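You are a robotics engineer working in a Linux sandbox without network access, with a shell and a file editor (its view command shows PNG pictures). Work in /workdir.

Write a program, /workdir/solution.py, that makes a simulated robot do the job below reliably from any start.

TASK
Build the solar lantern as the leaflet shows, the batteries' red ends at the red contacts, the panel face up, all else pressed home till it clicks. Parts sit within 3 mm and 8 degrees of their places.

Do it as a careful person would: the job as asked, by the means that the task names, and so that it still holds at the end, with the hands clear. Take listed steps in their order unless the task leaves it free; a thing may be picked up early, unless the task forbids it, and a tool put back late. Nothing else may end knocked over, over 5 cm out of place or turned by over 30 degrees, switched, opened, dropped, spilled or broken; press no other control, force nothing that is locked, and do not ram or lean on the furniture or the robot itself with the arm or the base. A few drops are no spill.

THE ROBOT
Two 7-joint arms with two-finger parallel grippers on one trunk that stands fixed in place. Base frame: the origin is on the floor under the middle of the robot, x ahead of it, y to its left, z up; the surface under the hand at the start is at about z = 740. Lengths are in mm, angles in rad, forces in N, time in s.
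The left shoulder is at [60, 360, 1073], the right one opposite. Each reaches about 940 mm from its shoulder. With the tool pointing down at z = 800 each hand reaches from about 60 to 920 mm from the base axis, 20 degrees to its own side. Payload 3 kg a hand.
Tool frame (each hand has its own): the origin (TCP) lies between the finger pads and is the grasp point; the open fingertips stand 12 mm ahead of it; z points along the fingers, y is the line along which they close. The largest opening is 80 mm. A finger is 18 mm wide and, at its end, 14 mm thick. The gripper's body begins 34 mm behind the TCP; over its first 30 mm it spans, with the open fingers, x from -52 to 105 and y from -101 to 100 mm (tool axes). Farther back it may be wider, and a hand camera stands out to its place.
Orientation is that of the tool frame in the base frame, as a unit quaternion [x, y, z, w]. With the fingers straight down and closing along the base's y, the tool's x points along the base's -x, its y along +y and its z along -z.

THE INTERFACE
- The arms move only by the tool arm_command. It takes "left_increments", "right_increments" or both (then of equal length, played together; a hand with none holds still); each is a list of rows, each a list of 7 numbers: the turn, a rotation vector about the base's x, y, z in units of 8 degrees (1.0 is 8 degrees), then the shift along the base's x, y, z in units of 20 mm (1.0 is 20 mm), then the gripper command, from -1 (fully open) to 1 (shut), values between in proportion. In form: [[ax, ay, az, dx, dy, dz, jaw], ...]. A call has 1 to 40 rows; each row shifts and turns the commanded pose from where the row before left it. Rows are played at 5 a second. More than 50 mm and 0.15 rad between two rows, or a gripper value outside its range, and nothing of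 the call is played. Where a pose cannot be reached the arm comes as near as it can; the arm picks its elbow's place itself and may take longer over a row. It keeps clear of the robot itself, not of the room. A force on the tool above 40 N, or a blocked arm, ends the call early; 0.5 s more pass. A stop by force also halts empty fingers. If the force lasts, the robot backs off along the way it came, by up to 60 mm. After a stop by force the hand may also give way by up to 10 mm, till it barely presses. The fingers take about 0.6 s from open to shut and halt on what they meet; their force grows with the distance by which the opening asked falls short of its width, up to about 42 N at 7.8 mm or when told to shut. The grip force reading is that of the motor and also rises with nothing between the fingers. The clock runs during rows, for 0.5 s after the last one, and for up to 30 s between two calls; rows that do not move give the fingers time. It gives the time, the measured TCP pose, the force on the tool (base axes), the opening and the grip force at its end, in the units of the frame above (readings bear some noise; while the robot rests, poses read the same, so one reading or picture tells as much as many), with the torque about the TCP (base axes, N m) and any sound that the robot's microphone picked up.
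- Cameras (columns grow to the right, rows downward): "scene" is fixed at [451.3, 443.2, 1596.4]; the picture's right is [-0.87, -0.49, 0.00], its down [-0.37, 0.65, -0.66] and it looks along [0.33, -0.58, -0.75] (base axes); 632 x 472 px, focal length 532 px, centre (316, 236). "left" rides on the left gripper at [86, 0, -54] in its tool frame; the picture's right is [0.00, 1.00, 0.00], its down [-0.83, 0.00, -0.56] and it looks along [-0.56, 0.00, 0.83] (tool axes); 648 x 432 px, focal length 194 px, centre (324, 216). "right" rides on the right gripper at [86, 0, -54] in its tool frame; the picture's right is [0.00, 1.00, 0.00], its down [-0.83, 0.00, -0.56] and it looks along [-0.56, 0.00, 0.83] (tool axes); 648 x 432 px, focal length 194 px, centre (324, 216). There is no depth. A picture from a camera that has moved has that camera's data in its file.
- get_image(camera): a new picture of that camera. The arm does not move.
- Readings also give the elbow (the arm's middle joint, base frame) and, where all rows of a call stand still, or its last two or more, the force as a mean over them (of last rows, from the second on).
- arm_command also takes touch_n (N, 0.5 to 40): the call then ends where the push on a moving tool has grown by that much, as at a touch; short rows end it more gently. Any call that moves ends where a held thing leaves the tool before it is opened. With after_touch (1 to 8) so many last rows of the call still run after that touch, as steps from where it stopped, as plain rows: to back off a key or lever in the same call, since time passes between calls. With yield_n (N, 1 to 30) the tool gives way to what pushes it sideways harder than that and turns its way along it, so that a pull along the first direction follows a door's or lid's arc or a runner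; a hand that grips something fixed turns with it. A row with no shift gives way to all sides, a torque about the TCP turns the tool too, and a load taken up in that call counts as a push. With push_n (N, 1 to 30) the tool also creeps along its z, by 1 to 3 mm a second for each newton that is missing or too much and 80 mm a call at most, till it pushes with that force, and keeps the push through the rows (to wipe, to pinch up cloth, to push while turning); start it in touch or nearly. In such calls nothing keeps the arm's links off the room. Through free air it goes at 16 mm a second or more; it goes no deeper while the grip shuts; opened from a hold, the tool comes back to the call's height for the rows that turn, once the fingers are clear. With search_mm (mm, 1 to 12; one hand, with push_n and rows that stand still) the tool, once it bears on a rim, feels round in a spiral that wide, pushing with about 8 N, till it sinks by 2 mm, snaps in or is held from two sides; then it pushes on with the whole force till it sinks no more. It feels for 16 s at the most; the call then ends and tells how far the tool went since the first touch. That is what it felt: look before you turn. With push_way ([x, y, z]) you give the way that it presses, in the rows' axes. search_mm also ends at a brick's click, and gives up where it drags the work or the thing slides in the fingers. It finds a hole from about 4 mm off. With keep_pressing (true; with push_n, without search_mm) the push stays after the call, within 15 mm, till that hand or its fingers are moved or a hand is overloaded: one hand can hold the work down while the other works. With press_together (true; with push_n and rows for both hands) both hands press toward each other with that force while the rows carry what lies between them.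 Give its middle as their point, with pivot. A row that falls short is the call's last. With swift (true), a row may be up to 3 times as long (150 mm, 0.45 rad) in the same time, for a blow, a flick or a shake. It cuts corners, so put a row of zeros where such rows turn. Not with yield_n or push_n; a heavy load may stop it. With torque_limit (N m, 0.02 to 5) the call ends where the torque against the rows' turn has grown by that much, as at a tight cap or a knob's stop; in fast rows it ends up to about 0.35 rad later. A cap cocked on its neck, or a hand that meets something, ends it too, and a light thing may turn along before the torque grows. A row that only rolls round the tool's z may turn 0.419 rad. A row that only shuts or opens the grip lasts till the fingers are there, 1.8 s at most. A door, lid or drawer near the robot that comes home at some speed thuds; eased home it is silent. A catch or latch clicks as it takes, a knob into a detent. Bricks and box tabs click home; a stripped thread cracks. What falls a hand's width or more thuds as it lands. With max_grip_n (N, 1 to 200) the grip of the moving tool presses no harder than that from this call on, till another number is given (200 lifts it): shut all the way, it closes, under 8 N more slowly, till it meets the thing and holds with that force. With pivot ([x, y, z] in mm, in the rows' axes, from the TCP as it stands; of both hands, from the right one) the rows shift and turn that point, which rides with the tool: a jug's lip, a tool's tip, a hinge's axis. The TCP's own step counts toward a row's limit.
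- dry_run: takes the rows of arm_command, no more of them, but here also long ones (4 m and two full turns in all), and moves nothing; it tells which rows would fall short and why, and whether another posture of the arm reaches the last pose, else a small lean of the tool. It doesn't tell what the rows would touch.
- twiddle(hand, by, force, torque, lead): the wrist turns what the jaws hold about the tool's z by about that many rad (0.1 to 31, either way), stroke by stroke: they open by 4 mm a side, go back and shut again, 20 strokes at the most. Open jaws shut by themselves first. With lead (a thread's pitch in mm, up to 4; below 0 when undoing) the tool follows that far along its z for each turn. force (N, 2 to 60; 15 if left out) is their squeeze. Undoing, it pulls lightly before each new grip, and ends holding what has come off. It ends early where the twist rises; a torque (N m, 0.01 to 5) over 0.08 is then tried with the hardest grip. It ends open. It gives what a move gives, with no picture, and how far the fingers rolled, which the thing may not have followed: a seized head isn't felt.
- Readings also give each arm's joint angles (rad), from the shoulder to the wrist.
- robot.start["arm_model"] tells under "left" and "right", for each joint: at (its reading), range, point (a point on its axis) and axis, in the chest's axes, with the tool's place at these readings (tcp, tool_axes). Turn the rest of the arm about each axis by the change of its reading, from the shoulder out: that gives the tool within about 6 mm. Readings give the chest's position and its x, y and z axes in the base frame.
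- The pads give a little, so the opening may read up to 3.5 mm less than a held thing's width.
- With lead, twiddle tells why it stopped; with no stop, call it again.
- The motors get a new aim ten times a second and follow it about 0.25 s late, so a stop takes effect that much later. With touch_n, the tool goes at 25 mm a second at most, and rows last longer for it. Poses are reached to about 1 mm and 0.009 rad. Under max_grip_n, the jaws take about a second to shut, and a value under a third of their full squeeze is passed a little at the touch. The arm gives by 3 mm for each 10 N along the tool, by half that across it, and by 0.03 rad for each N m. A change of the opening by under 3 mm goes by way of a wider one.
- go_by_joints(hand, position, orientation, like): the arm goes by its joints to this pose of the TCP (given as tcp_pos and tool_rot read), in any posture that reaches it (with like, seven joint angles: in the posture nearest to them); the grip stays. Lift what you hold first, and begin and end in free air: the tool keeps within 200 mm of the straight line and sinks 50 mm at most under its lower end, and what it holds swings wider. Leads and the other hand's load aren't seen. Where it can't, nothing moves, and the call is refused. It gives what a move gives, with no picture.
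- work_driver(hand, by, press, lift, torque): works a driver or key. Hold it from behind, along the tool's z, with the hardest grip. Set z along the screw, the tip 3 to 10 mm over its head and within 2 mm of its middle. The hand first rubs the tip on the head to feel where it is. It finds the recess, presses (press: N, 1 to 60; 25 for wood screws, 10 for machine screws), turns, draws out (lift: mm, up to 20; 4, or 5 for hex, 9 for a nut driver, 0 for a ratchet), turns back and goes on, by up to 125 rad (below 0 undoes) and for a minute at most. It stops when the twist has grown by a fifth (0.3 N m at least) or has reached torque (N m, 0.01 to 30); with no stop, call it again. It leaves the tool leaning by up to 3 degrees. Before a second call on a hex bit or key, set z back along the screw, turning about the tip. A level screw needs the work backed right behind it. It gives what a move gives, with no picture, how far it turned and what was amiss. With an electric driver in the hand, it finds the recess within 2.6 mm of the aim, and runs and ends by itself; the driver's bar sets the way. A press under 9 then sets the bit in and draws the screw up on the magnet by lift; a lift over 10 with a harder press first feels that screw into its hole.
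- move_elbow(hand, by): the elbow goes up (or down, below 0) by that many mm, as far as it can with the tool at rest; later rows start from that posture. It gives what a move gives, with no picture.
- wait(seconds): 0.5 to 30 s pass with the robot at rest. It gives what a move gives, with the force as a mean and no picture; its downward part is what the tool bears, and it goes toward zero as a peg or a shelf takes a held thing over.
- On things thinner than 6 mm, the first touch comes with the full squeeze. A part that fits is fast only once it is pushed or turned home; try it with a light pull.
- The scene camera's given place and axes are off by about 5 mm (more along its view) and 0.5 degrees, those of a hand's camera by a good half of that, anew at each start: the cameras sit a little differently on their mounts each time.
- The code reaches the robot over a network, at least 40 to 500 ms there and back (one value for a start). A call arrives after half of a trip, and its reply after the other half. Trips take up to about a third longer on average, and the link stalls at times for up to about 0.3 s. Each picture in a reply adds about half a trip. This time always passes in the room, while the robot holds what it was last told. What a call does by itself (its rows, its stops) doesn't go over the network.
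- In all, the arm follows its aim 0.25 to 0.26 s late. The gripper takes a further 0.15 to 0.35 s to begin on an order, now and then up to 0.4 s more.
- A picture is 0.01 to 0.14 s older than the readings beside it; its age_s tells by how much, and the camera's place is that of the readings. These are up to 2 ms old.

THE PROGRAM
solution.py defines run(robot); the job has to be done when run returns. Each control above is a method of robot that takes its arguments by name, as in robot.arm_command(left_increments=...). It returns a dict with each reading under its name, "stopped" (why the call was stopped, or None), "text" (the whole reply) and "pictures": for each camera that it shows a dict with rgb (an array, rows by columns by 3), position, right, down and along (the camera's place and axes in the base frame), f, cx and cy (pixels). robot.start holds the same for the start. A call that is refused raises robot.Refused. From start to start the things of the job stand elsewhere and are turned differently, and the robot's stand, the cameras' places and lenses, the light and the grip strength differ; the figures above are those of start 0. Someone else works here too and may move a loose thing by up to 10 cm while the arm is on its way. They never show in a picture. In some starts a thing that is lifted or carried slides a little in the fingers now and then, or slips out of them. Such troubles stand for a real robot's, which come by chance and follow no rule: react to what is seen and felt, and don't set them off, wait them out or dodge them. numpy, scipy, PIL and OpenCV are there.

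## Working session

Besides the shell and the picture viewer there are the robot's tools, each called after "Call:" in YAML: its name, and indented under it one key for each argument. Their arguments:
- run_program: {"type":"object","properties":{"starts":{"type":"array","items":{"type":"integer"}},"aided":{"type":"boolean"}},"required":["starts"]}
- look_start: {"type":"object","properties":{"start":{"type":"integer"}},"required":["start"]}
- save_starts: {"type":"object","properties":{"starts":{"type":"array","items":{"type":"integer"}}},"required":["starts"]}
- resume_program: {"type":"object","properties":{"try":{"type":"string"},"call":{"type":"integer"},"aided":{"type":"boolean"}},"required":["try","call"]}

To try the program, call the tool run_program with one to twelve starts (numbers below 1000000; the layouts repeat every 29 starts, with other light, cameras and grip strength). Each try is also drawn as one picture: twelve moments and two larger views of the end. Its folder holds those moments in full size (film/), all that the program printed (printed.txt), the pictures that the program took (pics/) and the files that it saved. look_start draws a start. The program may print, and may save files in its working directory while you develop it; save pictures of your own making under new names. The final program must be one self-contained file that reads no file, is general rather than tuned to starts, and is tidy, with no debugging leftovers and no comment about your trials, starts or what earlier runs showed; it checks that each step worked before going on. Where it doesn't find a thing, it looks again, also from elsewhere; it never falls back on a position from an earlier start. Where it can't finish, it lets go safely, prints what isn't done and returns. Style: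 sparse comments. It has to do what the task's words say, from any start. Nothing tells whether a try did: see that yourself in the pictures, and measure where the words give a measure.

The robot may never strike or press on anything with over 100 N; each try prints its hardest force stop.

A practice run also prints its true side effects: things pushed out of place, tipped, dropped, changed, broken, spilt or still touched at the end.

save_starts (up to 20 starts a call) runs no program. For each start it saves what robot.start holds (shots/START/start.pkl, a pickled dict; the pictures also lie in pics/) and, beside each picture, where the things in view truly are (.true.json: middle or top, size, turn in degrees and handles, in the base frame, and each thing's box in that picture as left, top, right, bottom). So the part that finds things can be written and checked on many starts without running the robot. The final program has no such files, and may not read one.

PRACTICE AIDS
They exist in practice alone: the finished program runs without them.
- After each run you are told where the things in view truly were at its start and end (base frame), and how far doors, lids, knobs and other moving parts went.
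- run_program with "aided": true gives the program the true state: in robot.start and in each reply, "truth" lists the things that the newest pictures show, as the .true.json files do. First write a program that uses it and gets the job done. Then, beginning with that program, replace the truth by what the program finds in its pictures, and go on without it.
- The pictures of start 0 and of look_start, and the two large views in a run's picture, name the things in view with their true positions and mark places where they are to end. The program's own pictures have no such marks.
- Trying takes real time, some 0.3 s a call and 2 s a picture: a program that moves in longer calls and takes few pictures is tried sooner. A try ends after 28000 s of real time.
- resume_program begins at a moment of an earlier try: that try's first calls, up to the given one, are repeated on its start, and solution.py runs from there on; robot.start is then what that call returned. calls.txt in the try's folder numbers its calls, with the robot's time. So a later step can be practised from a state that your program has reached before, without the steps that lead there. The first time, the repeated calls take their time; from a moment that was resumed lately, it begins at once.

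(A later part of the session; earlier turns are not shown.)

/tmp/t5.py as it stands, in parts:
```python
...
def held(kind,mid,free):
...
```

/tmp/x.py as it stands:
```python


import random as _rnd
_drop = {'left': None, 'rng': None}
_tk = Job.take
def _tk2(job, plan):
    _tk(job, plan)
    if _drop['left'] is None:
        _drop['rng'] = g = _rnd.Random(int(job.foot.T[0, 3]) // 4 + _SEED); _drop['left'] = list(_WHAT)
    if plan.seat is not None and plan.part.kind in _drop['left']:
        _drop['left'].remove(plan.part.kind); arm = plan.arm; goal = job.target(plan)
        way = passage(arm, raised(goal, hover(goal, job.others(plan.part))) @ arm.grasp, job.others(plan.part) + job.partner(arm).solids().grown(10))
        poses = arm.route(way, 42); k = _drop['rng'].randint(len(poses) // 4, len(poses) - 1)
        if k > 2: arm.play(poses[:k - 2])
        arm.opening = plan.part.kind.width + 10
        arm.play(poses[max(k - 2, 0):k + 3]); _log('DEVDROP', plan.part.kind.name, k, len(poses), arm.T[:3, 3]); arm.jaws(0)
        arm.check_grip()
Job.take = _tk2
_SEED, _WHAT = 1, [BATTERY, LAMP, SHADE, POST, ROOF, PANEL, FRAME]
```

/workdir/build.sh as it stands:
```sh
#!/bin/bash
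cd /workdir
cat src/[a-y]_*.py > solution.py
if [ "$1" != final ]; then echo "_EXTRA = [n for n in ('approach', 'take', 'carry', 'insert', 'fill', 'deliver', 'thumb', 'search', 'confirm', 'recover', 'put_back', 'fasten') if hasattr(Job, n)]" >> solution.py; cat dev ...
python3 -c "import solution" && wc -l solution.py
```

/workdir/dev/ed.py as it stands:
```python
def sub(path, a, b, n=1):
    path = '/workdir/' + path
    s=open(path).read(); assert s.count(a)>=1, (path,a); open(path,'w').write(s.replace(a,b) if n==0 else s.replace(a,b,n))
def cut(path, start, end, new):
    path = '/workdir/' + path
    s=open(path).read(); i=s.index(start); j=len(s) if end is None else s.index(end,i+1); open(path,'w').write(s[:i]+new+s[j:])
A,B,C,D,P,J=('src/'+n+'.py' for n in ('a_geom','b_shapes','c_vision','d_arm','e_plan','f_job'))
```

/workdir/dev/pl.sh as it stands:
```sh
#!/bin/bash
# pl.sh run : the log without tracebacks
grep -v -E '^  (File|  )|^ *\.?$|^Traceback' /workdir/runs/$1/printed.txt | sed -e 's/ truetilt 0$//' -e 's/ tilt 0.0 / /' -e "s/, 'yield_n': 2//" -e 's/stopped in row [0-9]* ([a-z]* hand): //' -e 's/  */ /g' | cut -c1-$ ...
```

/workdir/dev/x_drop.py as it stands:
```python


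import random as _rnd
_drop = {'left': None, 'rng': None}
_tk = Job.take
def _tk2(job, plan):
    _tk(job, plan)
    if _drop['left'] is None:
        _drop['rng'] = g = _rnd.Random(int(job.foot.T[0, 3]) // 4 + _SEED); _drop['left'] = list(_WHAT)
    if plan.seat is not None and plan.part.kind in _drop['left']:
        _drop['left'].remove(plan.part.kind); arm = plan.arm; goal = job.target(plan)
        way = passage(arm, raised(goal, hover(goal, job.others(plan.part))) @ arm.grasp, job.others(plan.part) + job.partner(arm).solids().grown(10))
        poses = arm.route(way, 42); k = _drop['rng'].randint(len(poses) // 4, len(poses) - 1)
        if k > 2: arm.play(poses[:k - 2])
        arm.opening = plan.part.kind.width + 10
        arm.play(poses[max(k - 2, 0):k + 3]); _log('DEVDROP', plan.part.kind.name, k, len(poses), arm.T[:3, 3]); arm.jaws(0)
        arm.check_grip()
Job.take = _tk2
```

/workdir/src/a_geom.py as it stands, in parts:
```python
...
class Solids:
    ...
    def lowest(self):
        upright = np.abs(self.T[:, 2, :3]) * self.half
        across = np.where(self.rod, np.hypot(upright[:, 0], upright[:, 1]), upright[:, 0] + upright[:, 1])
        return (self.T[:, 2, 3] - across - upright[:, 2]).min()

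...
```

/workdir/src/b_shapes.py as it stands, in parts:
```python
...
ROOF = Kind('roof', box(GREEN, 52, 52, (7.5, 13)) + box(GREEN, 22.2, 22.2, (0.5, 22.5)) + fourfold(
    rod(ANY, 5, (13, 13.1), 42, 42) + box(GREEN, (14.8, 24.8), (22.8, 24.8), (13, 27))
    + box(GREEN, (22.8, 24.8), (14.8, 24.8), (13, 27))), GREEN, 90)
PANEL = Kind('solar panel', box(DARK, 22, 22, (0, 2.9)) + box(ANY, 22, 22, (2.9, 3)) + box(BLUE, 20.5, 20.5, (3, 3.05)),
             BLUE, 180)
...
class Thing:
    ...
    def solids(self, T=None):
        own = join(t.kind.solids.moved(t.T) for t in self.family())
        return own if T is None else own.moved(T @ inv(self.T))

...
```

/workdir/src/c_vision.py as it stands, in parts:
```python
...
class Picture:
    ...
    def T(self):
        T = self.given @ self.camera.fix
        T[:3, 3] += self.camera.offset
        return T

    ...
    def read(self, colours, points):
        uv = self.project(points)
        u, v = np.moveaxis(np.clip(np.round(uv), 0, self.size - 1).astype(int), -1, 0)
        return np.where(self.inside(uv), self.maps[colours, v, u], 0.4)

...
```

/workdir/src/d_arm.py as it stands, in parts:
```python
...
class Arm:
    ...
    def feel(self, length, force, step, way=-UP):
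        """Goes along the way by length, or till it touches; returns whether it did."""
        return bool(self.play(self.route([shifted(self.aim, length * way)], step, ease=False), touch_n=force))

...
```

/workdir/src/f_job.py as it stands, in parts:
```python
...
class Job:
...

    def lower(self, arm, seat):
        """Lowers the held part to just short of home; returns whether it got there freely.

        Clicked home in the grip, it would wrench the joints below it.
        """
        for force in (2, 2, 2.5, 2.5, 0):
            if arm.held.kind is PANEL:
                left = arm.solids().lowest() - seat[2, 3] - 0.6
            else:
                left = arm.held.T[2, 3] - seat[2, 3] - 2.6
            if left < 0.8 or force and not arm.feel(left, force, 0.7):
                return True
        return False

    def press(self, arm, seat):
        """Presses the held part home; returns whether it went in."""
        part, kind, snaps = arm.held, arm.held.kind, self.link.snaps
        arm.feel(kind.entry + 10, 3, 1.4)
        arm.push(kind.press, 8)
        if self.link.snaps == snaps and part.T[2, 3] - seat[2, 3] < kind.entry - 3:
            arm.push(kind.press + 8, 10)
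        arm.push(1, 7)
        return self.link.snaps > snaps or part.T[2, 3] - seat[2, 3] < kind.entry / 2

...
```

Call:
run_program:
  starts: [1,2,7,13,14,15]
  aided: true

```text
start 1: the program ran to its end; ended at 755 s after 396 calls; force stops 0; side effects: none; picture: runs/028_start1/film.png
truly, at the start (base frame, mm): lantern foot middle [794.0, -117.0, 756.0], turned -101.0 degrees; lantern solar panel middle [688.0, 58.0, 756.0], turned -84.0 degrees; red-ended battery middle [677.0, 162.0, 753.0], turned 6.0 degrees; red-ended battery middle [682.0, 117.0, 753.0], turned 6.0 degrees; lamp unit middle [859.0, 42.0, 774.0], turned -83.0 degrees; opal shade middle [824.0, 155.0, 776.0], turned -124.0 degrees; corner post middle [815.0, -256.0, 804.0], turned -61.0 degrees; corner post middle [834.0, -291.0, 804.0], turned -61.0 degrees; corner post middle [853.0, -326.0, 804.0], turned -61.0 degrees; corner post middle [873.0, -362.0, 804.0], turned -61.0 degrees; lantern roof middle [609.0, -261.0, 754.0], turned -79.0 degrees; panel frame middle [702.0, -420.0, 748.0], turned -69.0 degrees; parts rest middle [684.0, 102.0, 747.0], turned -84.0 degrees; post holder middle [844.0, -309.0, 752.0], turned -61.0 degrees
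truly, at the end (base frame, mm): lantern foot middle [795.0, -117.0, 756.0], turned -101.0 degrees; lantern solar panel middle [794.0, -117.0, 872.0], turned -101.0 degrees; lamp unit middle [795.0, -117.0, 790.0], turned -101.0 degrees; opal shade middle [795.0, -117.0, 818.0], turned 168.0 degrees; corner post middle [844.0, -84.0, 803.0], turned -41.0 degrees; corner post middle [828.0, -166.0, 803.0], turned -57.0 degrees; corner post middle [761.0, -68.0, 803.0], turned -57.0 degrees; corner post middle [745.0, -150.0, 803.0], turned -41.0 degrees; lantern roof middle [795.0, -117.0, 861.0], turned -101.0 degrees; panel frame middle [795.0, -117.0, 870.0], turned -11.0 degrees
                                                                                                                                                                                                                                                                                                                                                                                                                                                                                                                                                                                                                                                                                                                                                                                                                                                                                                                                                                                                                                                                                                                                                                                                                                                                                                                                                                                                                                                                                                                                                                                                                                                                                                                                                                          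                                                                                                                                                                                                                                                                                                                                                                                                                                                                                                                                                                                                                                                                                                                                                                                                                        .

start 2: the program ran to its end; ended at 886 s after 405 calls; force stops 0; side effects: none; picture: runs/028_start2/film.png
truly, at the start (base frame, mm): lantern foot middle [707.0, -108.0, 756.0], turned -88.0 degrees; lantern solar panel middle [680.0, 71.0, 756.0], turned -80.0 degrees; red-ended battery middle [662.0, 173.0, 753.0], turned 10.0 degrees; red-ended battery middle [670.0, 129.0, 753.0], turned 10.0 degrees; lamp unit middle [788.0, 29.0, 774.0], turned -92.0 degrees; opal shade middle [803.0, 216.0, 776.0], turned -101.0 degrees; corner post middle [801.0, -242.0, 804.0], turned -74.0 degrees; corner post middle [812.0, -280.0, 804.0], turned -74.0 degrees; corner post middle [823.0, -319.0, 804.0], turned -74.0 degrees; corner post middle [834.0, -357.0, 804.0], turned -74.0 degrees; lantern roof middle [630.0, -264.0, 754.0], turned -66.0 degrees; panel frame middle [683.0, -420.0, 748.0], turned -80.0 degrees; parts rest middle [672.0, 114.0, 747.0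], turned -80.0 degrees; post holder middle [818.0, -300.0, 752.0], turned -74.0 degrees
truly, at the end (base frame, mm): lantern foot middle [707.0, -108.0, 756.0], turned -88.0 degrees; lantern solar panel middle [707.0, -109.0, 873.0], turned -88.0 degrees; lamp unit middle [707.0, -108.0, 790.0], turned -88.0 degrees; opal shade middle [707.0, -108.0, 819.0], turned -88.0 degrees; corner post middle [751.0, -149.0, 803.0], turned -73.0 degrees; corner post middle [748.0, -65.0, 803.0], turned -58.0 degrees; corner post middle [667.0, -152.0, 803.0], turned -58.0 degrees; corner post middle [664.0, -68.0, 803.0], turned -58.0 degrees; lantern roof middle [707.0, -108.0, 862.0], turned -88.0 degrees; panel frame middle [707.0, -108.0, 870.0], turned -88.0 degrees
                                                                                                                                                                                                                                                                                                                                                                                                                                                                                                                                                                                                                                                                                                                                                                                                                                                                                                                                                                                                                                                                                                                                                                                                                                                                                                                                                                                                                                                                                                                                                                                                                                                                                     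                                                                                                                                                                                                                                                                                                                                                                                                                                                                                                                                                                                                                                                                                                                                                                                                                                                                                                             .

start 7: the program ran to its end; ended at 686 s after 385 calls; force stops 0; side effects: none; picture: runs/028_start7/film.png
truly, at the start (base frame, mm): lantern foot middle [773.0, -116.0, 756.0], turned -92.0 degrees; lantern solar panel middle [690.0, 116.0, 756.0], turned -85.0 degrees; red-ended battery middle [681.0, 220.0, 753.0], turned 5.0 degrees; red-ended battery middle [685.0, 175.0, 753.0], turned 5.0 degrees; lamp unit middle [810.0, 71.0, 774.0], turned -115.0 degrees; opal shade middle [810.0, 172.0, 776.0], turned -119.0 degrees; corner post middle [830.0, -288.0, 804.0], turned -91.0 degrees; corner post middle [829.0, -328.0, 804.0], turned -91.0 degrees; corner post middle [828.0, -367.0, 804.0], turned -91.0 degrees; corner post middle [827.0, -407.0, 804.0], turned -91.0 degrees; lantern roof middle [723.0, -261.0, 754.0], turned -79.0 degrees; panel frame middle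 [578.0, -386.0, 748.0], turned -89.0 degrees; parts rest middle [686.0, 160.0, 747.0], turned -85.0 degrees; post holder middle [828.0, -347.0, 752.0], turned -91.0 degrees
truly, at the end (base frame, mm): lantern foot middle [773.0, -116.0, 756.0], turned -91.0 degrees; lantern solar panel middle [773.0, -117.0, 873.0], turned -91.0 degrees; lamp unit middle [773.0, -116.0, 790.0], turned 179.0 degrees; opal shade middle [773.0, -116.0, 819.0], turned -91.0 degrees; corner post middle [814.0, -159.0, 803.0], turned -61.0 degrees; corner post middle [730.0, -157.0, 803.0], turned -76.0 degrees; corner post middle [732.0, -73.0, 803.0], turned -62.0 degrees; corner post middle [816.0, -75.0, 803.0], turned -91.0 degrees; lantern roof middle [773.0, -116.0, 862.0], turned -91.0 degrees; panel frame middle [773.0, -116.0, 870.0], turned -91.0 degrees
                                                                                                                                                                                                                                                                                                                                                                                                                                                                                                                                                                                                                                                                                                                                                                                                                                                                                                                                                                                                                                                                                                                                                                                                                                                                                                                                                                                                                                                                                                                                                                                                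                                                                                                                                                                                                                                                                                                                                                                                                                                                                                                                                                                                                                                                                                                                                                                                                                                                                                                                                                                                                  .

start 13: the program ran to its end; ended at 862 s after 426 calls; force stops 0; side effects: none; picture: runs/028_start13/film.png
truly, at the start (base frame, mm): lantern foot middle [703.0, -82.0, 756.0], turned -104.0 degrees; lantern solar panel middle [613.0, 80.0, 756.0], turned -93.0 degrees; red-ended battery middle [619.0, 184.0, 753.0], turned -3.0 degrees; red-ended battery middle [616.0, 139.0, 753.0], turned -3.0 degrees; lamp unit middle [844.0, 42.0, 774.0], turned -92.0 degrees; opal shade middle [791.0, 210.0, 776.0], turned -72.0 degrees; corner post middle [794.0, -200.0, 804.0], turned -96.0 degrees; corner post middle [790.0, -240.0, 804.0], turned -96.0 degrees; corner post middle [786.0, -280.0, 804.0], turned -96.0 degrees; corner post middle [782.0, -320.0, 804.0], turned -96.0 degrees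; lantern roof middle [649.0, -232.0, 754.0], turned -84.0 degrees; panel frame middle [600.0, -337.0, 748.0], turned -91.0 degrees; parts rest middle [616.0, 124.0, 747.0], turned -93.0 degrees; post holder middle [788.0, -260.0, 752.0], turned -96.0 degrees
truly, at the end (base frame, mm): lantern foot middle [703.0, -82.0, 756.0], turned -105.0 degrees; lantern solar panel middle [702.0, -81.0, 873.0], turned -105.0 degrees; lamp unit middle [703.0, -82.0, 790.0], turned -105.0 degrees; opal shade middle [703.0, -82.0, 819.0], turned -105.0 degrees; corner post middle [754.0, -52.0, 803.0], turned -105.0 degrees; corner post middle [732.0, -133.0, 803.0], turned -90.0 degrees; corner post middle [673.0, -31.0, 803.0], turned -75.0 degrees; corner post middle [651.0, -112.0, 803.0], turned -75.0 degrees; lantern roof middle [703.0, -82.0, 862.0], turned -105.0 degrees; panel frame middle [703.0, -82.0, 870.0], turned -105.0 degrees; parts rest middle [616.0, 123.0, 747.0], turned -93.0 degrees
                                                                                                                                                                                                                                                                                                                                                                                                                                                                                                                                                                                                                                                                                                                                                                                                                                                                                                                                                                                                                                                                                                                                                                                                                                                                                                                                                                                                                                          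                                                                                                                                                                                                                                                                                                                                                                                                                                                                                                                                                                                                                                                                                                                                                                                                                                                                                                                                                                                                                                                                                                                                                        .

start 14: the program ran to its end; ended at 586 s after 352 calls; force stops 0; side effects: none; picture: runs/028_start14/film.png
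truly, at the start (base frame, mm): lantern foot middle [759.0, -88.0, 756.0], turned -60.0 degrees; lantern solar panel middle [690.0, 92.0, 756.0], turned -80.0 degrees; red-ended battery middle [673.0, 194.0, 753.0], turned 10.0 degrees; red-ended battery middle [681.0, 150.0, 753.0], turned 10.0 degrees; lamp unit middle [792.0, 75.0, 774.0], turned -91.0 degrees; opal shade middle [889.0, 82.0, 776.0], turned -58.0 degrees; corner post middle [822.0, -212.0, 804.0], turned -93.0 degrees; corner post middle [820.0, -252.0, 804.0], turned -93.0 degrees; corner post middle [818.0, -292.0, 804.0], turned -93.0 degrees; corner post middle [816.0, -332.0, 804.0], turned -93.0 degrees; lantern roof middle [653.0, -264.0, 754.0], turned -62.0 degrees; panel frame middle [714.0, -385.0, 748.0], turned -87.0 degrees; parts rest middle [683.0, 135.0, 747.0], turned -80.0 degrees; post holder middle [819.0, -272.0, 752.0], turned -93.0 degrees
truly, at the end (base frame, mm): lantern foot middle [759.0, -87.0, 756.0], turned -59.0 degrees; lantern solar panel middle [759.0, -86.0, 872.0], turned -59.0 degrees; lamp unit middle [759.0, -87.0, 790.0], turned -59.0 degrees; opal shade middle [759.0, -87.0, 818.0], turned -58.0 degrees; corner post middle [816.0, -101.0, 803.0], turned -42.0 degrees; corner post middle [701.0, -72.0, 803.0], turned -74.0 degrees; corner post middle [745.0, -144.0, 803.0], turned -104.0 degrees; corner post middle [773.0, -29.0, 803.0], turned -89.0 degrees; lantern roof middle [759.0, -87.0, 861.0], turned -59.0 degrees; panel frame middle [759.0, -86.0, 870.0], turned -59.0 degrees
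                                                                                                                                                                                                                                                                                                                                                                                                                                                                                                                                                                                                                                                                                                                                                                                                                                                                                                                                                                                                                                                                                                                                                                                                                                                                                                                                                                                                                                                                                                                                                                                                                                                                                                                                                                                                                                                                                                                                                                                                                                                                                                                                                                                                                                                                                                                                                                                                                                                                                                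                                                                                                  .

start 15: the program ran to its end; ended at 686 s after 350 calls; force stops 0; side effects: none; picture: runs/028_start15/film.png
truly, at the start (base frame, mm): lantern foot middle [744.0, -66.0, 756.0], turned -86.0 degrees; lantern solar panel middle [627.0, 32.0, 756.0], turned -88.0 degrees; red-ended battery middle [623.0, 136.0, 753.0], turned 2.0 degrees; red-ended battery middle [625.0, 91.0, 753.0], turned 2.0 degrees; lamp unit middle [804.0, 51.0, 774.0], turned -90.0 degrees; opal shade middle [827.0, 181.0, 776.0], turned -124.0 degrees; corner post middle [840.0, -177.0, 804.0], turned -104.0 degrees; corner post middle [830.0, -216.0, 804.0], turned -104.0 degrees; corner post middle [820.0, -255.0, 804.0], turned -104.0 degrees; corner post middle [810.0, -294.0, 804.0], turned -104.0 degrees; lantern roof middle [645.0, -209.0, 754.0], turned -91.0 degrees; panel frame middle [637.0, -378.0, 748.0], turned -115.0 degrees; parts rest middle [625.0, 76.0, 747.0], turned -88.0 degrees
truly, at the end (base frame, mm): lantern foot middle [743.0, -66.0, 756.0], turned -86.0 degrees; lantern solar panel middle [743.0, -66.0, 872.0], turned -86.0 degrees; lamp unit middle [743.0, -66.0, 790.0], turned -86.0 degrees; opal shade middle [743.0, -66.0, 818.0], turned -86.0 degrees; corner post middle [699.0, -27.0, 803.0], turned -116.0 degrees; corner post middle [704.0, -111.0, 803.0], turned -101.0 degrees; corner post middle [782.0, -21.0, 803.0], turned -86.0 degrees; corner post middle [788.0, -105.0, 803.0], turned -116.0 degrees; lantern roof middle [743.0, -66.0, 861.0], turned -86.0 degrees; panel frame middle [743.0, -66.0, 869.0], turned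 -86.0 degrees
                                                                                                                                                                                                                                                                                                                                                                                                                                                                                                                                                                                                                                                                                                                                                                                                                                                                                                                                                                                                                                                                                                                                                                                                                                                                                                                                                                                                                                                                                                                                                                                                                                                                                                                                                                                                                                                                                                                                                                                                                                                                                                                                                                                                                                                                                                                                                                                                                                                                                 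                                                                                                                 .
```

```bash
cd /workdir && python3 dev/sm.py 028 v
```

```text
028_start1 
  #24 BA l RELAY 0° E(-1,-3,1) t
  #45 BA r 5° tP*
  #75 BA r 5° tP*
  #104 LA l 30° tP*
  #130 SH l RELAY 5° t
  #151 SH r 0° t C(T,0.80,2.3) [shade] t*
  #182 PO r 15° tP*
  #208 PO r 10° tP*
  #235 PO r 5° tP*
  #262 PO r 10° tP*
  #288 RO r 0° t C(T,0.84,1.8) [roof ] t9*
  #327 PV r 5° t C(T,0.55,2.0)
  #354 FR r 0° tt C(T,0.88,1.6) [panel] tt* {#390p} PULL [-1.2, 1.2, 0.1]['756'] tp END 754|747
028_start13 
  #25 BA r 0° tP*
  #56 BA l 0° tP*
  #84 LA l 20° h(lamp u 0.88)
  #89 LA l 5° tP*
  #118 SH l 5° tt C(T,0.82,2.4) [shade] U t3*
  #155 PO r 0° t*P
  #182 PO r 0° t*P
  #209 PO r 0° tP*
  #235 PO r 0° tP*
  #262 RO r 0° ttptt C(T,0.91,1.9) [roof ] t8* [lamp ] t*
  #315 PV r 0° t C(T,0.67,1.9)
  #344 FR r 0° ttppt C(T,0.93,1.9) [panel] t* [lamp ] t10 [panel] t* [roof ] t10 [shade] tt* {#419p} PULL [-0.3, -0.7, -2.4]['756'] t END 861|779
028_start14 
  #23 BA r 10° tP*
  #49 BA l 15° tP*
  #76 LA l 15° tP*
  #103 SH l 45° s0.53 t7 C(T,0.69,1.5) [shade] t*
  #145 PO r 10° tP*
  #171 PO r 5° E(2,0,-3) t*P
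  #198 PO r 0° t*P
  #225 PO r 0° tP*
  #251 RO r 0° t C(T,0.90,1.7) [roof ] t4*
  #285 PV r 5° tt C(T,0.52,1.5)
  #312 FR r 0° t C(T,0.83,1.8) [panel] t* {#346ppp} PULL [0.1, 0.2, -0.8]['756'] t* END 586|609
028_start15 
  #23 BA r 0° tP*
  #49 BA r 0° tP*
  #75 LA l 15° t*P
  #102 SH l 10° t C(T,0.79,2.7) [shade] t4*
  #137 PO r 5° t*P
  #163 PO r 10° t*P
  #189 PO r 5° E(0,1,-3) E(-0,0,-3) t*P
  #216 PO r 10° t*P
  #242 RO r 0° tt C(T,0.90,1.6) [roof ] t9*
  #284 PV r 0° t C(T,0.46,3.7)
  #310 FR r 0° t C(T,0.97,1.9) [panel] t* PULL [-0.1, -1.0, -6.9]['761'] t END 686|659
028_start2 
  #23 BA r 5° tP*
  #50 BA l 5° tP*
  #78 LA l 10° tP*
  #106 SH l 10° t3 C(T,0.86,2.0) [shade] tt*
  #142 PO r 0° t*P
  #169 PO r 0° tP*
  #198 PO r 0° t*P
  #225 PO r 5° tP*
  #254 RO r 0° tp C(T,0.89,1.5) [roof ] t6* [lamp ] t*
  #299 PV r 0° E(4,-0,0) ttppt C(T,0.52,2.1) [lamp ] t* [roof ] t8pt* [shade] t*
  #356 FR r 0° ttpt C(T,0.96,2.2) [panel] t* [lamp ] t* {#398p} PULL [-0.2, 0.6, -1.7]['756'] t END 886|802
028_start7 
  #23 BA r 15° tP*
  #51 BA l RELAY 0° t
  #72 BA r 0° tP*
  #100 LA l 20° t*P
  #127 SH l 25° tt C(T,0.78,2.2) [shade] tt*
  #161 PO r 10° t*P
  #187 PO r 5° tP*
  #214 PO r 0° tP*
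  #240 PO r 0° tPtP*
  #274 RO r 0° tt C(T,0.82,1.3) [roof ] t10*
  #316 PV r 10° tt C(T,0.67,3.0)
  #343 FR r 0° t3 C(T,0.96,2.0) [panel] t* {#378pp} {#379*} PULL [-0.2, 0.3, -1.5]['756'] t END 686|689
```

```bash
cd /workdir && for s in 1 13 14 7 2; do dev/pl.sh 028_start$s | grep -A6 PULLTEST; tail -12 runs/028_start$s/calls.txt | cut -c1-150 | head -7; done; dev/pl.sh 028_start2 | sed -n '/PLAN roof/,/PULLTEST/p'
```

```text
[731|728] PULLTEST
[738|735] #390 r {} at [794.9, -118.1, 881.9] F [-1.2, 1.1, 0.0] w 57.7 pop 
[740|738] PULL [-1.2, 1.2, 0.1] [(' foot', 756.0), ('panel', 872.0), ('ttery', 767.0), ('ttery', 767.0), (' unit', 790.0), ('shade', 818.0), (' post', 803.0), (' post', 8
[740|741] #393 r {'touch_n': 2} at [795.0, -117.4, 877.2] F [-0.2, 0.4, -0.1] w 57.7 pop touch;
[754|747] END pictures 106 calls 396
385 728.2 s arm_command
386 731.1 s arm_command
387 732.5 s arm_command
388 735.7 s arm_command
389 737.6 s arm_command
390 740.3 s arm_command
391 740.6 s get_image
[832|748] PULLTEST
[842|757] #419 r {} at [702.6, -81.5, 877.3] F [-0.3, 0.7, 0.3] w 57.1 pop 
[847|766] PULL [-0.3, -0.7, -2.4] [(' foot', 756.0), ('panel', 876.0), ('ttery', 767.0), ('ttery', 767.0), (' unit', 790.0), ('shade', 823.0), (' post', 803.0), (' post',
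[847|771] #423 r {'touch_n': 2} at [702.9, -81.0, 878.5] F [0.6, -0.6, -0.6] w 57.1 touch;
[861|779] END pictures 98 calls 426
415 828.5 s arm_command
416 831.5 s arm_command
417 839.0 s arm_command
418 842.2 s arm_command
419 844.1 s arm_command
420 847.0 s arm_command
421 847.3 s get_image
[565|592] PULLTEST
[571|598] #346 r {} at [759.5, -85.8, 882.7] F [-0.7, -0.3, 0.3] w 57.4 pop, pop, pop 
[573|601] PULL [0.1, 0.2, -0.8] [(' foot', 756.0), ('panel', 872.0), ('ttery', 767.0), ('ttery', 767.0), (' unit', 790.0), ('shade', 818.0), (' post', 803.0), (' post', 8
[573|604] #349 r {'touch_n': 2} at [759.0, -86.2, 877.0] F [-0.8, -0.7, 1.2] w 57.4 snap touch;
[586|609] END pictures 98 calls 352
341 561.8 s arm_command
342 564.6 s arm_command
343 565.9 s arm_command
344 568.9 s arm_command
345 570.6 s arm_command
346 573.2 s arm_command
347 573.3 s get_image
[664|664] PULLTEST
[669|669] #378 r {} at [774.1, -116.6, 876.4] F [-0.4, 0.6, 0.5] w 57.4 pop, pop 
[670|674] #379 r {} at [774.0, -116.4, 881.9] F [1.0, -0.3, -1.5] w 57.4 snap 
[673|677] PULL [-0.2, 0.3, -1.5] [(' foot', 756.0), ('panel', 877.0), ('ttery', 767.0), ('ttery', 767.0), (' unit', 790.0), ('shade', 824.0), (' post', 803.0), (' post', 
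[673|681] #382 r {'touch_n': 2} at [774.1, -116.4, 877.8] F [0.0, -0.2, 1.2] w 57.4 touch;
[686|689] END pictures 103 calls 385
374 661.3 s arm_command
375 664.2 s arm_command
376 665.5 s arm_command
377 668.6 s arm_command
378 670.4 s arm_command
379 673.0 s arm_command
380 673.2 s get_image
[851|766] PULLTEST
[867|781] #398 r {} at [707.6, -107.7, 878.2] F [0.7, -0.5, -0.3] w 57.1 pop 
[872|790] PULL [-0.2, 0.6, -1.7] [(' foot', 756.0), ('panel', 876.0), ('ttery', 767.0), ('ttery', 767.0), (' unit', 790.0), ('shade', 822.0), (' post', 803.0), (' post', 
[872|795] #402 r {'touch_n': 2} at [707.4, -107.6, 879.2] F [0.1, 0.4, -0.3] w 57.1 touch; 
[886|802] END pictures 96 calls 405
394 850.9 s arm_command
395 859.8 s arm_command
396 864.1 s arm_command
397 867.4 s arm_command
398 869.4 s arm_command
399 872.3 s arm_command
400 872.7 s get_image
[522|503] PLAN roof right last=True cost 2.5 lean 0 to [ 708. -109.6 847.5] call 254
[526|506] pic 68 sure 0.98 roof at [ 630.2 -264. 753.5] yaw 24.3 ERR [ 0.2 0. -0.5] yaw 0.3
[529|509] pic 69 sure 1.00 roof at [ 630.6 -264. 753.5] yaw 24.2 ERR [ 0.6 -0. -0.5] yaw 0.2
[531|511] #260 r {'touch_n': 4} at [630.0, -263.3, 769.8] F [-0.4, 0.5, 0.2] w 60.1 
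[542|519] pic 70 sure 0.88 foot at [ 707.6 -109.2 756.5] yaw -88.3 ERR [ 0.6 -0.2 0.5] yaw -0.3
[550|525] watch [(array([708.4, 51.2, 945.3]), -90, 40)] worker 2
[550|529] pic 72 foot 0.84 at [ 707.7 -109.2 756.5] yaw -88.1 ERR [ 0.7 -0.2 0.5] yaw -0.1
[550|529] held 0.81 w 43.4 slid [ 0.3 -0.6 -0.4] [-0.4 -0. -0.3] roof at [ 708.2 -109.7 912.9] yaw 1.9 tilt 0.4 ERR [ 0.2 -0.7 -0.1] yaw -0.1
[554|535] pic 74 foot 0.83 at [ 707.6 -108.9 756.5] yaw -88.2 ERR [0.6 0.1 0.5] yaw -0.2
[554|535] held 0.83 w 43.4 slid [ 0.2 -0.5 -0.2] [-0.5 -0. -0.3] roof at [ 707.5 -109.6 878.7] yaw 2.0 ERR [ 0.5 -0.6 -0.3] yaw -0.0
[558|540] #274 r {'touch_n': 2} at [709.1, -108.2, 877.7] F [-0.6, -0.7, 0.2] w 43.4 pop touch;
[565|545] CONFIRM True clicked False sure 0.89 misfit 1.5 roof at [ 707.9 -108.9 862.3] yaw 1.9 tilt 0.2 ERR [-0.1 -0.9 0.3] yaw -0.1
[565|545] THUMB roof 8
[578|552] #283 r {'touch_n': 2} at [707.6, -109.1, 873.5] F [0.0, 0.0, 1.0] w 68.2 touch;
[581|554] #284 r {'touch_n': 2} at [707.6, -109.2, 873.5] F [-0.5, 0.4, 1.1] w 68.2 touch; 
[583|556] #285 r {'touch_n': 2} at [707.6, -109.1, 873.5] F [-1.1, -0.4, 0.7] w 68.2 touch; 
[585|558] #286 r {'touch_n': 2.5} at [707.2, -108.4, 873.6] F [-0.5, 0.0, 1.4] w 68.2 touch; 
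[587|560] #287 r {'touch_n': 2.5} at [707.1, -108.5, 873.6] F [-0.1, 0.3, 1.1] w 68.2 touch; 
[589|562] #288 r {'touch_n': 3} at [707.3, -108.5, 873.0] F [0.3, 0.4, -0.1] w 68.2 snap touch; 
[594|564] THUMB lamp unit 3.5
[610|574] #294 r {'touch_n': 2} at [660.9, -111.2, 782.2] F [-1.7, -0.6, 0.8] w 0.0 snap touch;
[616|575] FILLED roof snaps 10 pops 1
[630|582] PLAN solar panel right last=True cost 1.8 lean 0 to [ 707.7 -108.9 870.3] call 299
[636|585] pic 77 sure 0.91 parts rest at [673.2 113.1 747.5] yaw -81.3 ERR [0.2 2.1 0.5] yaw -1.3
[639|588] pic 78 sure 0.78 parts rest at [673.2 112.1 747.5] yaw -80.0 ERR [0.2 1.1 0.5] yaw -0.0
[641|590] #305 r {'touch_n': 4} at [680.1, 67.3, 768.7] F [0.8, 1.0, -0.3] w 59.9 
[651|596] pic 79 sure 0.91 foot at [ 707.7 -108.9 756.5] yaw -88.1 ERR [0.7 0.1 0.5] yaw -0.1
[659|602] watch [(array([706.4, 50.4, 945.5]), -90, 40)] worker 2
[659|605] pic 81 foot 0.91 at [ 707.6 -109.1 756.5] yaw -88.2 ERR [ 0.6 -0.1 0.5] yaw -0.2
[659|605] held 0.60 w 42.6 slid [-2.6 -0.8 -0.1] [-0.5 2. -0.1] solar panel at [ 709.5 -110.2 922.5] yaw -88.0 tilt 1.9 ERR [ 3.5 -0.2 0.5] yaw 0.0 truetilt 1
[663|610] pic 83 foot 0.90 at [ 707.6 -109. 756.5] yaw -88.1 ERR [0.6 0. 0.5] yaw -0.1
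[663|610] held 0.62 w 42.6 slid [-0.5 -0.4 -1.6] [-0.5 2.6 -0. ] solar panel at [ 705.8 -108.9 886.5] yaw -88.0 tilt 0.8 ERR [0.8 0.1 1.5] yaw -0.0 truetilt 2
[667|613] #319 r {'touch_n': 2} at [707.0, -108.2, 885.1] F [0.7, 0.2, -0.6] w 42.6 touch; 
[669|615] #320 r {'touch_n': 2} at [706.8, -108.1, 885.1] F [0.6, -0.6, 0.0] w 42.6 pop, pop touch; 
[671|616] #321 r {'touch_n': 2.5} at [706.8, -109.2, 884.1] F [0.1, 0.2, 0.1] w 42.6 
[676|621] CONFIRM True clicked False sure 0.52 misfit 2.1 solar panel at [ 706.2 -108.1 872.5] yaw -87.5 tilt 0.4 ERR [-0.8 0.9 0.5] yaw 0.5
[676|621] THUMB lamp unit 3.5
[703|636] #333 r {'touch_n': 2} at [662.5, -110.0, 786.0] F [0.2, 0.9, 0.1] w 0.1 snap touch; 
[708|638] THUMB roof 3.5
[715|646] #338 r {'touch_n': 2} at [706.4, -109.1, 872.5] F [-0.5, -0.5, 0.5] w 68.0 touch;
[720|648] #339 r {'touch_n': 2} at [706.4, -109.1, 872.5] F [-0.2, 0.1, 0.6] w 68.0 touch; 
[721|650] #340 r {'touch_n': 2} at [706.5, -109.5, 872.6] F [-0.2, -0.5, 1.3] w 68.1 touch; 
[723|651] #341 r {'touch_n': 2.5} at [706.5, -109.6, 872.8] F [-0.3, 0.5, 0.4] w 68.0 touch; 
[724|655] #342 r {'touch_n': 2.5} at [706.4, -109.6, 872.7] F [-0.3, -0.2, 1.0] w 68.1 touch; 
[726|658] #343 r {'touch_n': 3} at [706.7, -109.6, 872.7] F [0.3, 0.1, 0.4] w 68.1 touch; 
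[728|660] #344 r {'touch_n': 3} at [707.5, -109.6, 872.7] F [-0.3, 0.3, 0.2] w 68.1 touch; 
[730|663] #345 r {'touch_n': 3} at [707.6, -109.2, 872.5] F [-0.2, -0.6, 0.8] w 68.1 pop touch; 
[732|666] #346 r {'touch_n': 3.5} at [707.5, -109.2, 872.6] F [0.0, 0.1, 0.1] w 68.1 snap touch; 
[736|669] THUMB shade 3.5
[742|676] #351 r {'touch_n': 2} at [665.3, -110.5, 810.5] F [-2.6, 1.1, 1.3] w 0.0 snap touch;
[750|679] FILLED solar panel snaps 13 pops 4
[763|687] PLAN panel frame right last=True cost 1.8 lean 0 to [ 707.5 -109. 860.5] call 356
[766|690] pic 86 sure 0.90 panel frame at [ 683.2 -420.4 748.5] yaw 10.5 ERR [ 0.2 -0.4 0.5] yaw 0.5
[769|693] pic 87 sure 0.94 panel frame at [ 683. -420.4 748.5] yaw 10.4 ERR [ 0. -0.4 0.5] yaw 0.4
[771|695] #362 r {'touch_n': 4} at [682.9, -419.8, 758.7] F [-0.2, -1.2, 0.4] w 72.3 
[783|705] pic 88 sure 0.92 foot at [ 707.9 -108.9 756.5] yaw -88.2 ERR [0.9 0.1 0.5] yaw -0.2
[790|712] watch [(array([707.2, 92.6, 945.3]), -90, 20)] worker 2
[790|715] pic 90 foot 0.86 at [ 707.8 -109. 756.5] yaw -88.3 ERR [0.8 0. 0.5] yaw -0.3
[790|715] held 0.90 w 57.2 slid [-0.3 -0.6 -1.1] [ 0. 0.1 -0.1] panel frame at [ 708.4 -108.4 921.6] yaw 2.2 tilt 0.2 ERR [ 0.4 -0.4 0.6] yaw 0.2
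[794|721] pic 92 foot 0.82 at [ 707.9 -108.9 756.5] yaw -88.2 ERR [0.9 0.1 0.5] yaw -0.2
[794|721] held 0.93 w 57.2 slid [-0.3 -0.4 -0.8] [-0. 0.4 -0. ] panel frame at [ 708.8 -107.9 893.3] yaw 1.6 tilt 0.2 ERR [0.8 0.1 0.3] yaw -0.4
[798|727] #376 r {'touch_n': 2} at [706.2, -108.2, 885.5] F [0.4, -0.1, 1.2] w 57.2 touch;
[802|729] #377 r {'touch_n': 2} at [705.6, -107.7, 884.8] F [0.8, -1.2, -0.5] w 57.2 pop touch; 
[803|733] #378 r {'touch_n': 2.5} at [705.9, -108.3, 878.7] F [-0.2, 0.1, 0.8] w 57.2 
[810|739] CONFIRM True clicked False sure 0.96 misfit 2.2 panel frame at [ 707. -108.8 870.8] yaw 1.4 tilt 0.5 ERR [ 0. -0.8 0.8] yaw -0.6
[810|739] THUMB panel frame 8
[821|749] #387 r {'touch_n': 2} at [708.9, -109.3, 889.8] F [0.5, -0.6, 0.1] w 38.3 snap touch;
[829|751] THUMB lamp unit 3.5
[844|764] #393 r {'touch_n': 2} at [661.6, -111.0, 783.5] F [0.1, -1.0, 1.2] w 0.0 snap touch;
[851|766] FILLED panel frame snaps 15 pops 5
[851|766] PULLTEST
```

```bash
cd /workdir && for s in 1 2 7 13 14 15; do echo == $s; dev/pl.sh 028_start$s 200 | sed -n '/PLAN roof/,/PULLTEST/p' | awk '/held/{h=$0} /touch_n.: 2/{ if(!th){ if(h){sub(/.*\] \[[^]]*\] /,"",h); print "     " h; h=""}; print} } /CONFIRM/{th=1; print} /PLAN/{th=0}' | sed -e 's/^\[[0-9|]*\] //' -e "s/ r {'touch_n'//" ; done
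```

```text
== 1
     roof at [ 794.6 -117.7 880.1] yaw -10.9 tilt 0.1 ERR [-0.4 0.3 0.1] yaw 0.1
#308: 2} at [795.1, -117.3, 877.0] F [-0.1, -0.8, -1.6] w 43.9 
CONFIRM True clicked False sure 0.84 misfit 1.8 roof at [ 794.4 -117.3 862.7] yaw -11.4 tilt 0.1 ERR [-0.6 -0.3 0.7] yaw -0.4
     solar panel at [ 793.5 -117.2 885. ] yaw -101.1 tilt 0.3 ERR [-0.5 -0.2 1. ] yaw -0.1 truetilt 1
#348: 2} at [793.8, -117.3, 884.9] F [-0.9, -0.2, 0.2] w 42.9 
CONFIRM True clicked False sure 0.55 misfit 2.0 solar panel at [ 794.2 -115.7 872.7] yaw -102.2 tilt 0.6 ERR [0.2 1.3 0.7] yaw -1.2
     panel frame at [ 795.2 -118. 891.2] yaw 79.0 ERR [0.2 0. 0.2] yaw 0.0
#374: 2} at [794.3, -116.8, 881.1] F [1.0, -0.5, -0.3] w 57.9 touch;
#375: 2} at [794.3, -116.7, 878.2] F [-0.3, -0.3, 0.1] w 57.9 
CONFIRM True clicked False sure 0.88 misfit 1.6 panel frame at [ 794.4 -117.4 870.5] yaw 78.8 tilt 0.2 ERR [ 0.4 -0.4 0.5] yaw -0.2
== 2
     roof at [ 707.5 -109.6 878.7] yaw 2.0 ERR [ 0.5 -0.6 -0.3] yaw -0.0
#274: 2} at [709.1, -108.2, 877.7] F [-0.6, -0.7, 0.2] w 43.4 pop touch;
CONFIRM True clicked False sure 0.89 misfit 1.5 roof at [ 707.9 -108.9 862.3] yaw 1.9 tilt 0.2 ERR [-0.1 -0.9 0.3] yaw -0.1
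     solar panel at [ 705.8 -108.9 886.5] yaw -88.0 tilt 0.8 ERR [0.8 0.1 1.5] yaw -0.0 truetilt 2
#319: 2} at [707.0, -108.2, 885.1] F [0.7, 0.2, -0.6] w 42.6 touch; 
#320: 2} at [706.8, -108.1, 885.1] F [0.6, -0.6, 0.0] w 42.6 pop, pop touch; 
#321: 2.5} at [706.8, -109.2, 884.1] F [0.1, 0.2, 0.1] w 42.6 
CONFIRM True clicked False sure 0.52 misfit 2.1 solar panel at [ 706.2 -108.1 872.5] yaw -87.5 tilt 0.4 ERR [-0.8 0.9 0.5] yaw 0.5
     panel frame at [ 708.8 -107.9 893.3] yaw 1.6 tilt 0.2 ERR [0.8 0.1 0.3] yaw -0.4
#376: 2} at [706.2, -108.2, 885.5] F [0.4, -0.1, 1.2] w 57.2 touch;
#377: 2} at [705.6, -107.7, 884.8] F [0.8, -1.2, -0.5] w 57.2 pop touch; 
#378: 2.5} at [705.9, -108.3, 878.7] F [-0.2, 0.1, 0.8] w 57.2 
CONFIRM True clicked False sure 0.96 misfit 2.2 panel frame at [ 707. -108.8 870.8] yaw 1.4 tilt 0.5 ERR [ 0. -0.8 0.8] yaw -0.6
== 7
     roof at [ 773.2 -116.4 877.5] yaw -1.6 tilt 0.3 ERR [0.2 0.6 0.5] yaw -0.6
#295: 2} at [772.6, -116.5, 877.6] F [0.2, 0.6, -0.9] w 43.5 touch;
#296: 2} at [772.9, -117.0, 878.9] F [-1.1, 1.0, -0.1] w 43.5 
CONFIRM True clicked False sure 0.82 misfit 1.3 roof at [ 773. -115.5 862.1] yaw -1.6 tilt 0.1 ERR [0. 0.5 0.1] yaw -0.6
     solar panel at [ 773.6 -116.2 884.7] yaw -91.7 tilt 0.1 ERR [ 1.6 -0.2 -0.3] yaw 0.3 truetilt 1
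#336: 2} at [770.5, -116.2, 885.8] F [0.1, 0.3, 0.2] w 42.6 touch;
#337: 2} at [770.5, -116.2, 885.8] F [0.8, 0.7, 2.1] w 42.6 
CONFIRM True clicked False sure 0.67 misfit 3.0 solar panel at [ 773. -115.3 872.9] yaw -93.4 tilt 3.3 ERR [-0. 0.7 0.9] yaw -1.4
     panel frame at [ 772.4 -115.5 892.9] yaw -1.7 tilt 1.1 ERR [ 0.4 -0.5 0.9] yaw 0.3 truetilt 1
#363: 2} at [775.0, -115.0, 889.3] F [-1.3, 0.0, 0.1] w 57.2 touch;
#364: 2} at [774.7, -115.4, 883.2] F [-0.3, -0.7, -1.0] w 57.2 touch;
#365: 2.5} at [774.5, -115.3, 880.8] F [-0.8, -1.4, 1.0] w 57.2 
CONFIRM True clicked False sure 0.96 misfit 2.0 panel frame at [ 773.3 -116.3 870.8] yaw -1.6 tilt 0.4 ERR [ 0.3 -0.3 0.8] yaw -0.6
== 13
     roof at [702.9 -81. 878.6] yaw -14.8 tilt 0.4 ERR [-0.1 1. -0.4] yaw 0.2
#285: 2} at [701.9, -82.9, 879.4] F [-0.2, 0.9, 1.0] w 43.4 touch;
#286: 2} at [701.4, -83.4, 879.4] F [0.6, 0.7, -0.2] w 43.4 pop touch; 
#287: 2.5} at [701.1, -83.2, 879.4] F [1.6, 0.5, 1.7] w 43.4 touch; 
#288: 2.5} at [701.3, -83.0, 879.1] F [0.8, 0.6, 1.7] w 43.4 
CONFIRM True clicked False sure 0.91 misfit 1.9 roof at [702.1 -81.6 862.5] yaw -15.2 tilt 0.3 ERR [-0.9 0.4 0.5] yaw -0.2
     solar panel at [702. -82.4 886.2] yaw -105.0 tilt 0.1 ERR [ 0. -0.4 1.2] yaw -0.0
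#337: 2} at [702.9, -80.3, 882.7] F [0.6, -0.5, 0.9] w 43.0 touch;
CONFIRM True clicked False sure 0.67 misfit 1.9 solar panel at [704.2 -82.7 871.7] yaw -105.4 tilt 0.9 ERR [ 2.2 -0.7 -0.3] yaw -0.4
     panel frame at [702.8 -82.4 892.7] yaw -15.2 tilt 0.3 ERR [-0.2 0.6 0.7] yaw -0.2
#364: 2} at [702.9, -82.0, 889.2] F [-0.7, 0.3, 0.7] w 57.4 touch;
#365: 2} at [702.8, -82.4, 887.0] F [-0.3, 0.4, -0.3] w 57.4 pop, pop touch; 
#366: 2.5} at [701.9, -81.4, 879.3] F [-0.2, -0.7, 0.5] w 57.4 
CONFIRM True clicked False sure 0.93 misfit 1.9 panel frame at [702.2 -82. 870.7] yaw -14.8 tilt 0.3 ERR [0.2 0. 0.7] yaw 0.2
== 14
     roof at [758.9 -86.1 877.9] yaw 31.3 tilt 0.3 ERR [ 0.9 -0.1 -0.1] yaw 0.3
#271: 2} at [758.8, -86.3, 876.1] F [1.8, 1.1, -1.1] w 43.5 
CONFIRM True clicked False sure 0.90 misfit 1.7 roof at [758.3 -86.4 862.4] yaw 31.2 tilt 0.2 ERR [ 0.3 -0.4 0.4] yaw 0.2
     solar panel at [758.2 -87. 885.3] yaw -58.4 tilt 0.7 ERR [ 0.2 -0. 0.3] yaw -0.4
#305: 2} at [757.6, -86.6, 885.1] F [-0.5, -0.6, 0.5] w 43.0 touch; 
#306: 2} at [757.4, -87.0, 884.6] F [-0.9, -1.0, 2.9] w 43.0 
CONFIRM True clicked False sure 0.52 misfit 1.5 solar panel at [757.9 -86.4 872.4] yaw -59.3 tilt 0.9 ERR [-1.1 -0.4 0.4] yaw -0.3
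     panel frame at [759.2 -86.5 893.2] yaw 31.2 tilt 0.3 ERR [ 0.2 -0.5 0.2] yaw 0.2
#332: 2} at [759.8, -86.0, 878.1] F [0.6, 0.0, 0.5] w 57.5 
CONFIRM True clicked False sure 0.83 misfit 1.8 panel frame at [759.1 -86.7 870.7] yaw 31.3 ERR [0.1 0.3 0.7] yaw 0.3
== 15
     roof at [743.4 -65.6 878.8] yaw 3.8 tilt 0.2 ERR [-0.6 0.4 -0.2] yaw -0.2
#263: 2} at [743.1, -65.1, 878.2] F [-0.1, 0.5, -0.9] w 43.2 touch;
#264: 2} at [743.4, -64.9, 877.2] F [-0.3, 0.1, -1.2] w 43.2 
CONFIRM True clicked False sure 0.90 misfit 1.6 roof at [743.1 -65.3 862.3] yaw 4.3 tilt 0.1 ERR [0.1 0.7 0.3] yaw 0.3
     solar panel at [743.2 -65. 885.4] yaw -85.9 tilt 0.3 ERR [1.2 0. 0.4] yaw 0.1 truetilt 1
#304: 2} at [744.4, -65.4, 882.7] F [0.2, 1.2, -0.5] w 42.5 
CONFIRM True clicked False sure 0.46 misfit 3.7 solar panel at [742.8 -65.1 872.7] yaw -86.5 tilt 6.4 ERR [-0.2 0.9 0.7] yaw -0.5
     panel frame at [743.2 -65.8 892.9] yaw 93.9 tilt 0.7 ERR [0.2 0.2 0.9] yaw -0.1 truetilt 1
#330: 2} at [744.2, -65.3, 878.2] F [-0.6, -0.4, -1.0] w 57.4 
CONFIRM True clicked False sure 0.97 misfit 1.9 panel frame at [743.4 -65. 870.6] yaw 93.9 tilt 0.5 ERR [0.4 0. 0.6] yaw -0.1
```

```bash
cd /workdir && cat > /tmp/e.py <<'E'
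exec(open('/workdir/dev/ed.py').read())
cut(J,"    def lower(self, arm, seat):","    def press(self, arm, seat):",'''    def lower(self, arm, seat):
        """Lowers the held part till it can drop into its seat; returns whether it got there.

        Pressed in while gripped, it would wrench the joints below it.
        """
        part, kind = arm.held, arm.held.kind
        for force in (2, 2, 2.5, 2.5):
            bottom = arm.solids().lowest() + 2 if kind is PANEL else part.T[2, 3]
            left = bottom - seat[2, 3] - (6 if kind is ROOF else 2.6)
            if left < 0.8 or not arm.feel(left, force, 0.7) or part.T[2, 3] - seat[2, 3] < kind.entry - 2.5:
                return True
        return False

''')
E
python3 /tmp/e.py && (cat dev/x_drop.py; echo "_SEED, _WHAT = 1, [BATTERY, LAMP, SHADE, POST, ROOF, PANEL, FRAME]") > /tmp/x.py && ./build.sh /tmp/x.py
```

```text
1706 solution.py
```

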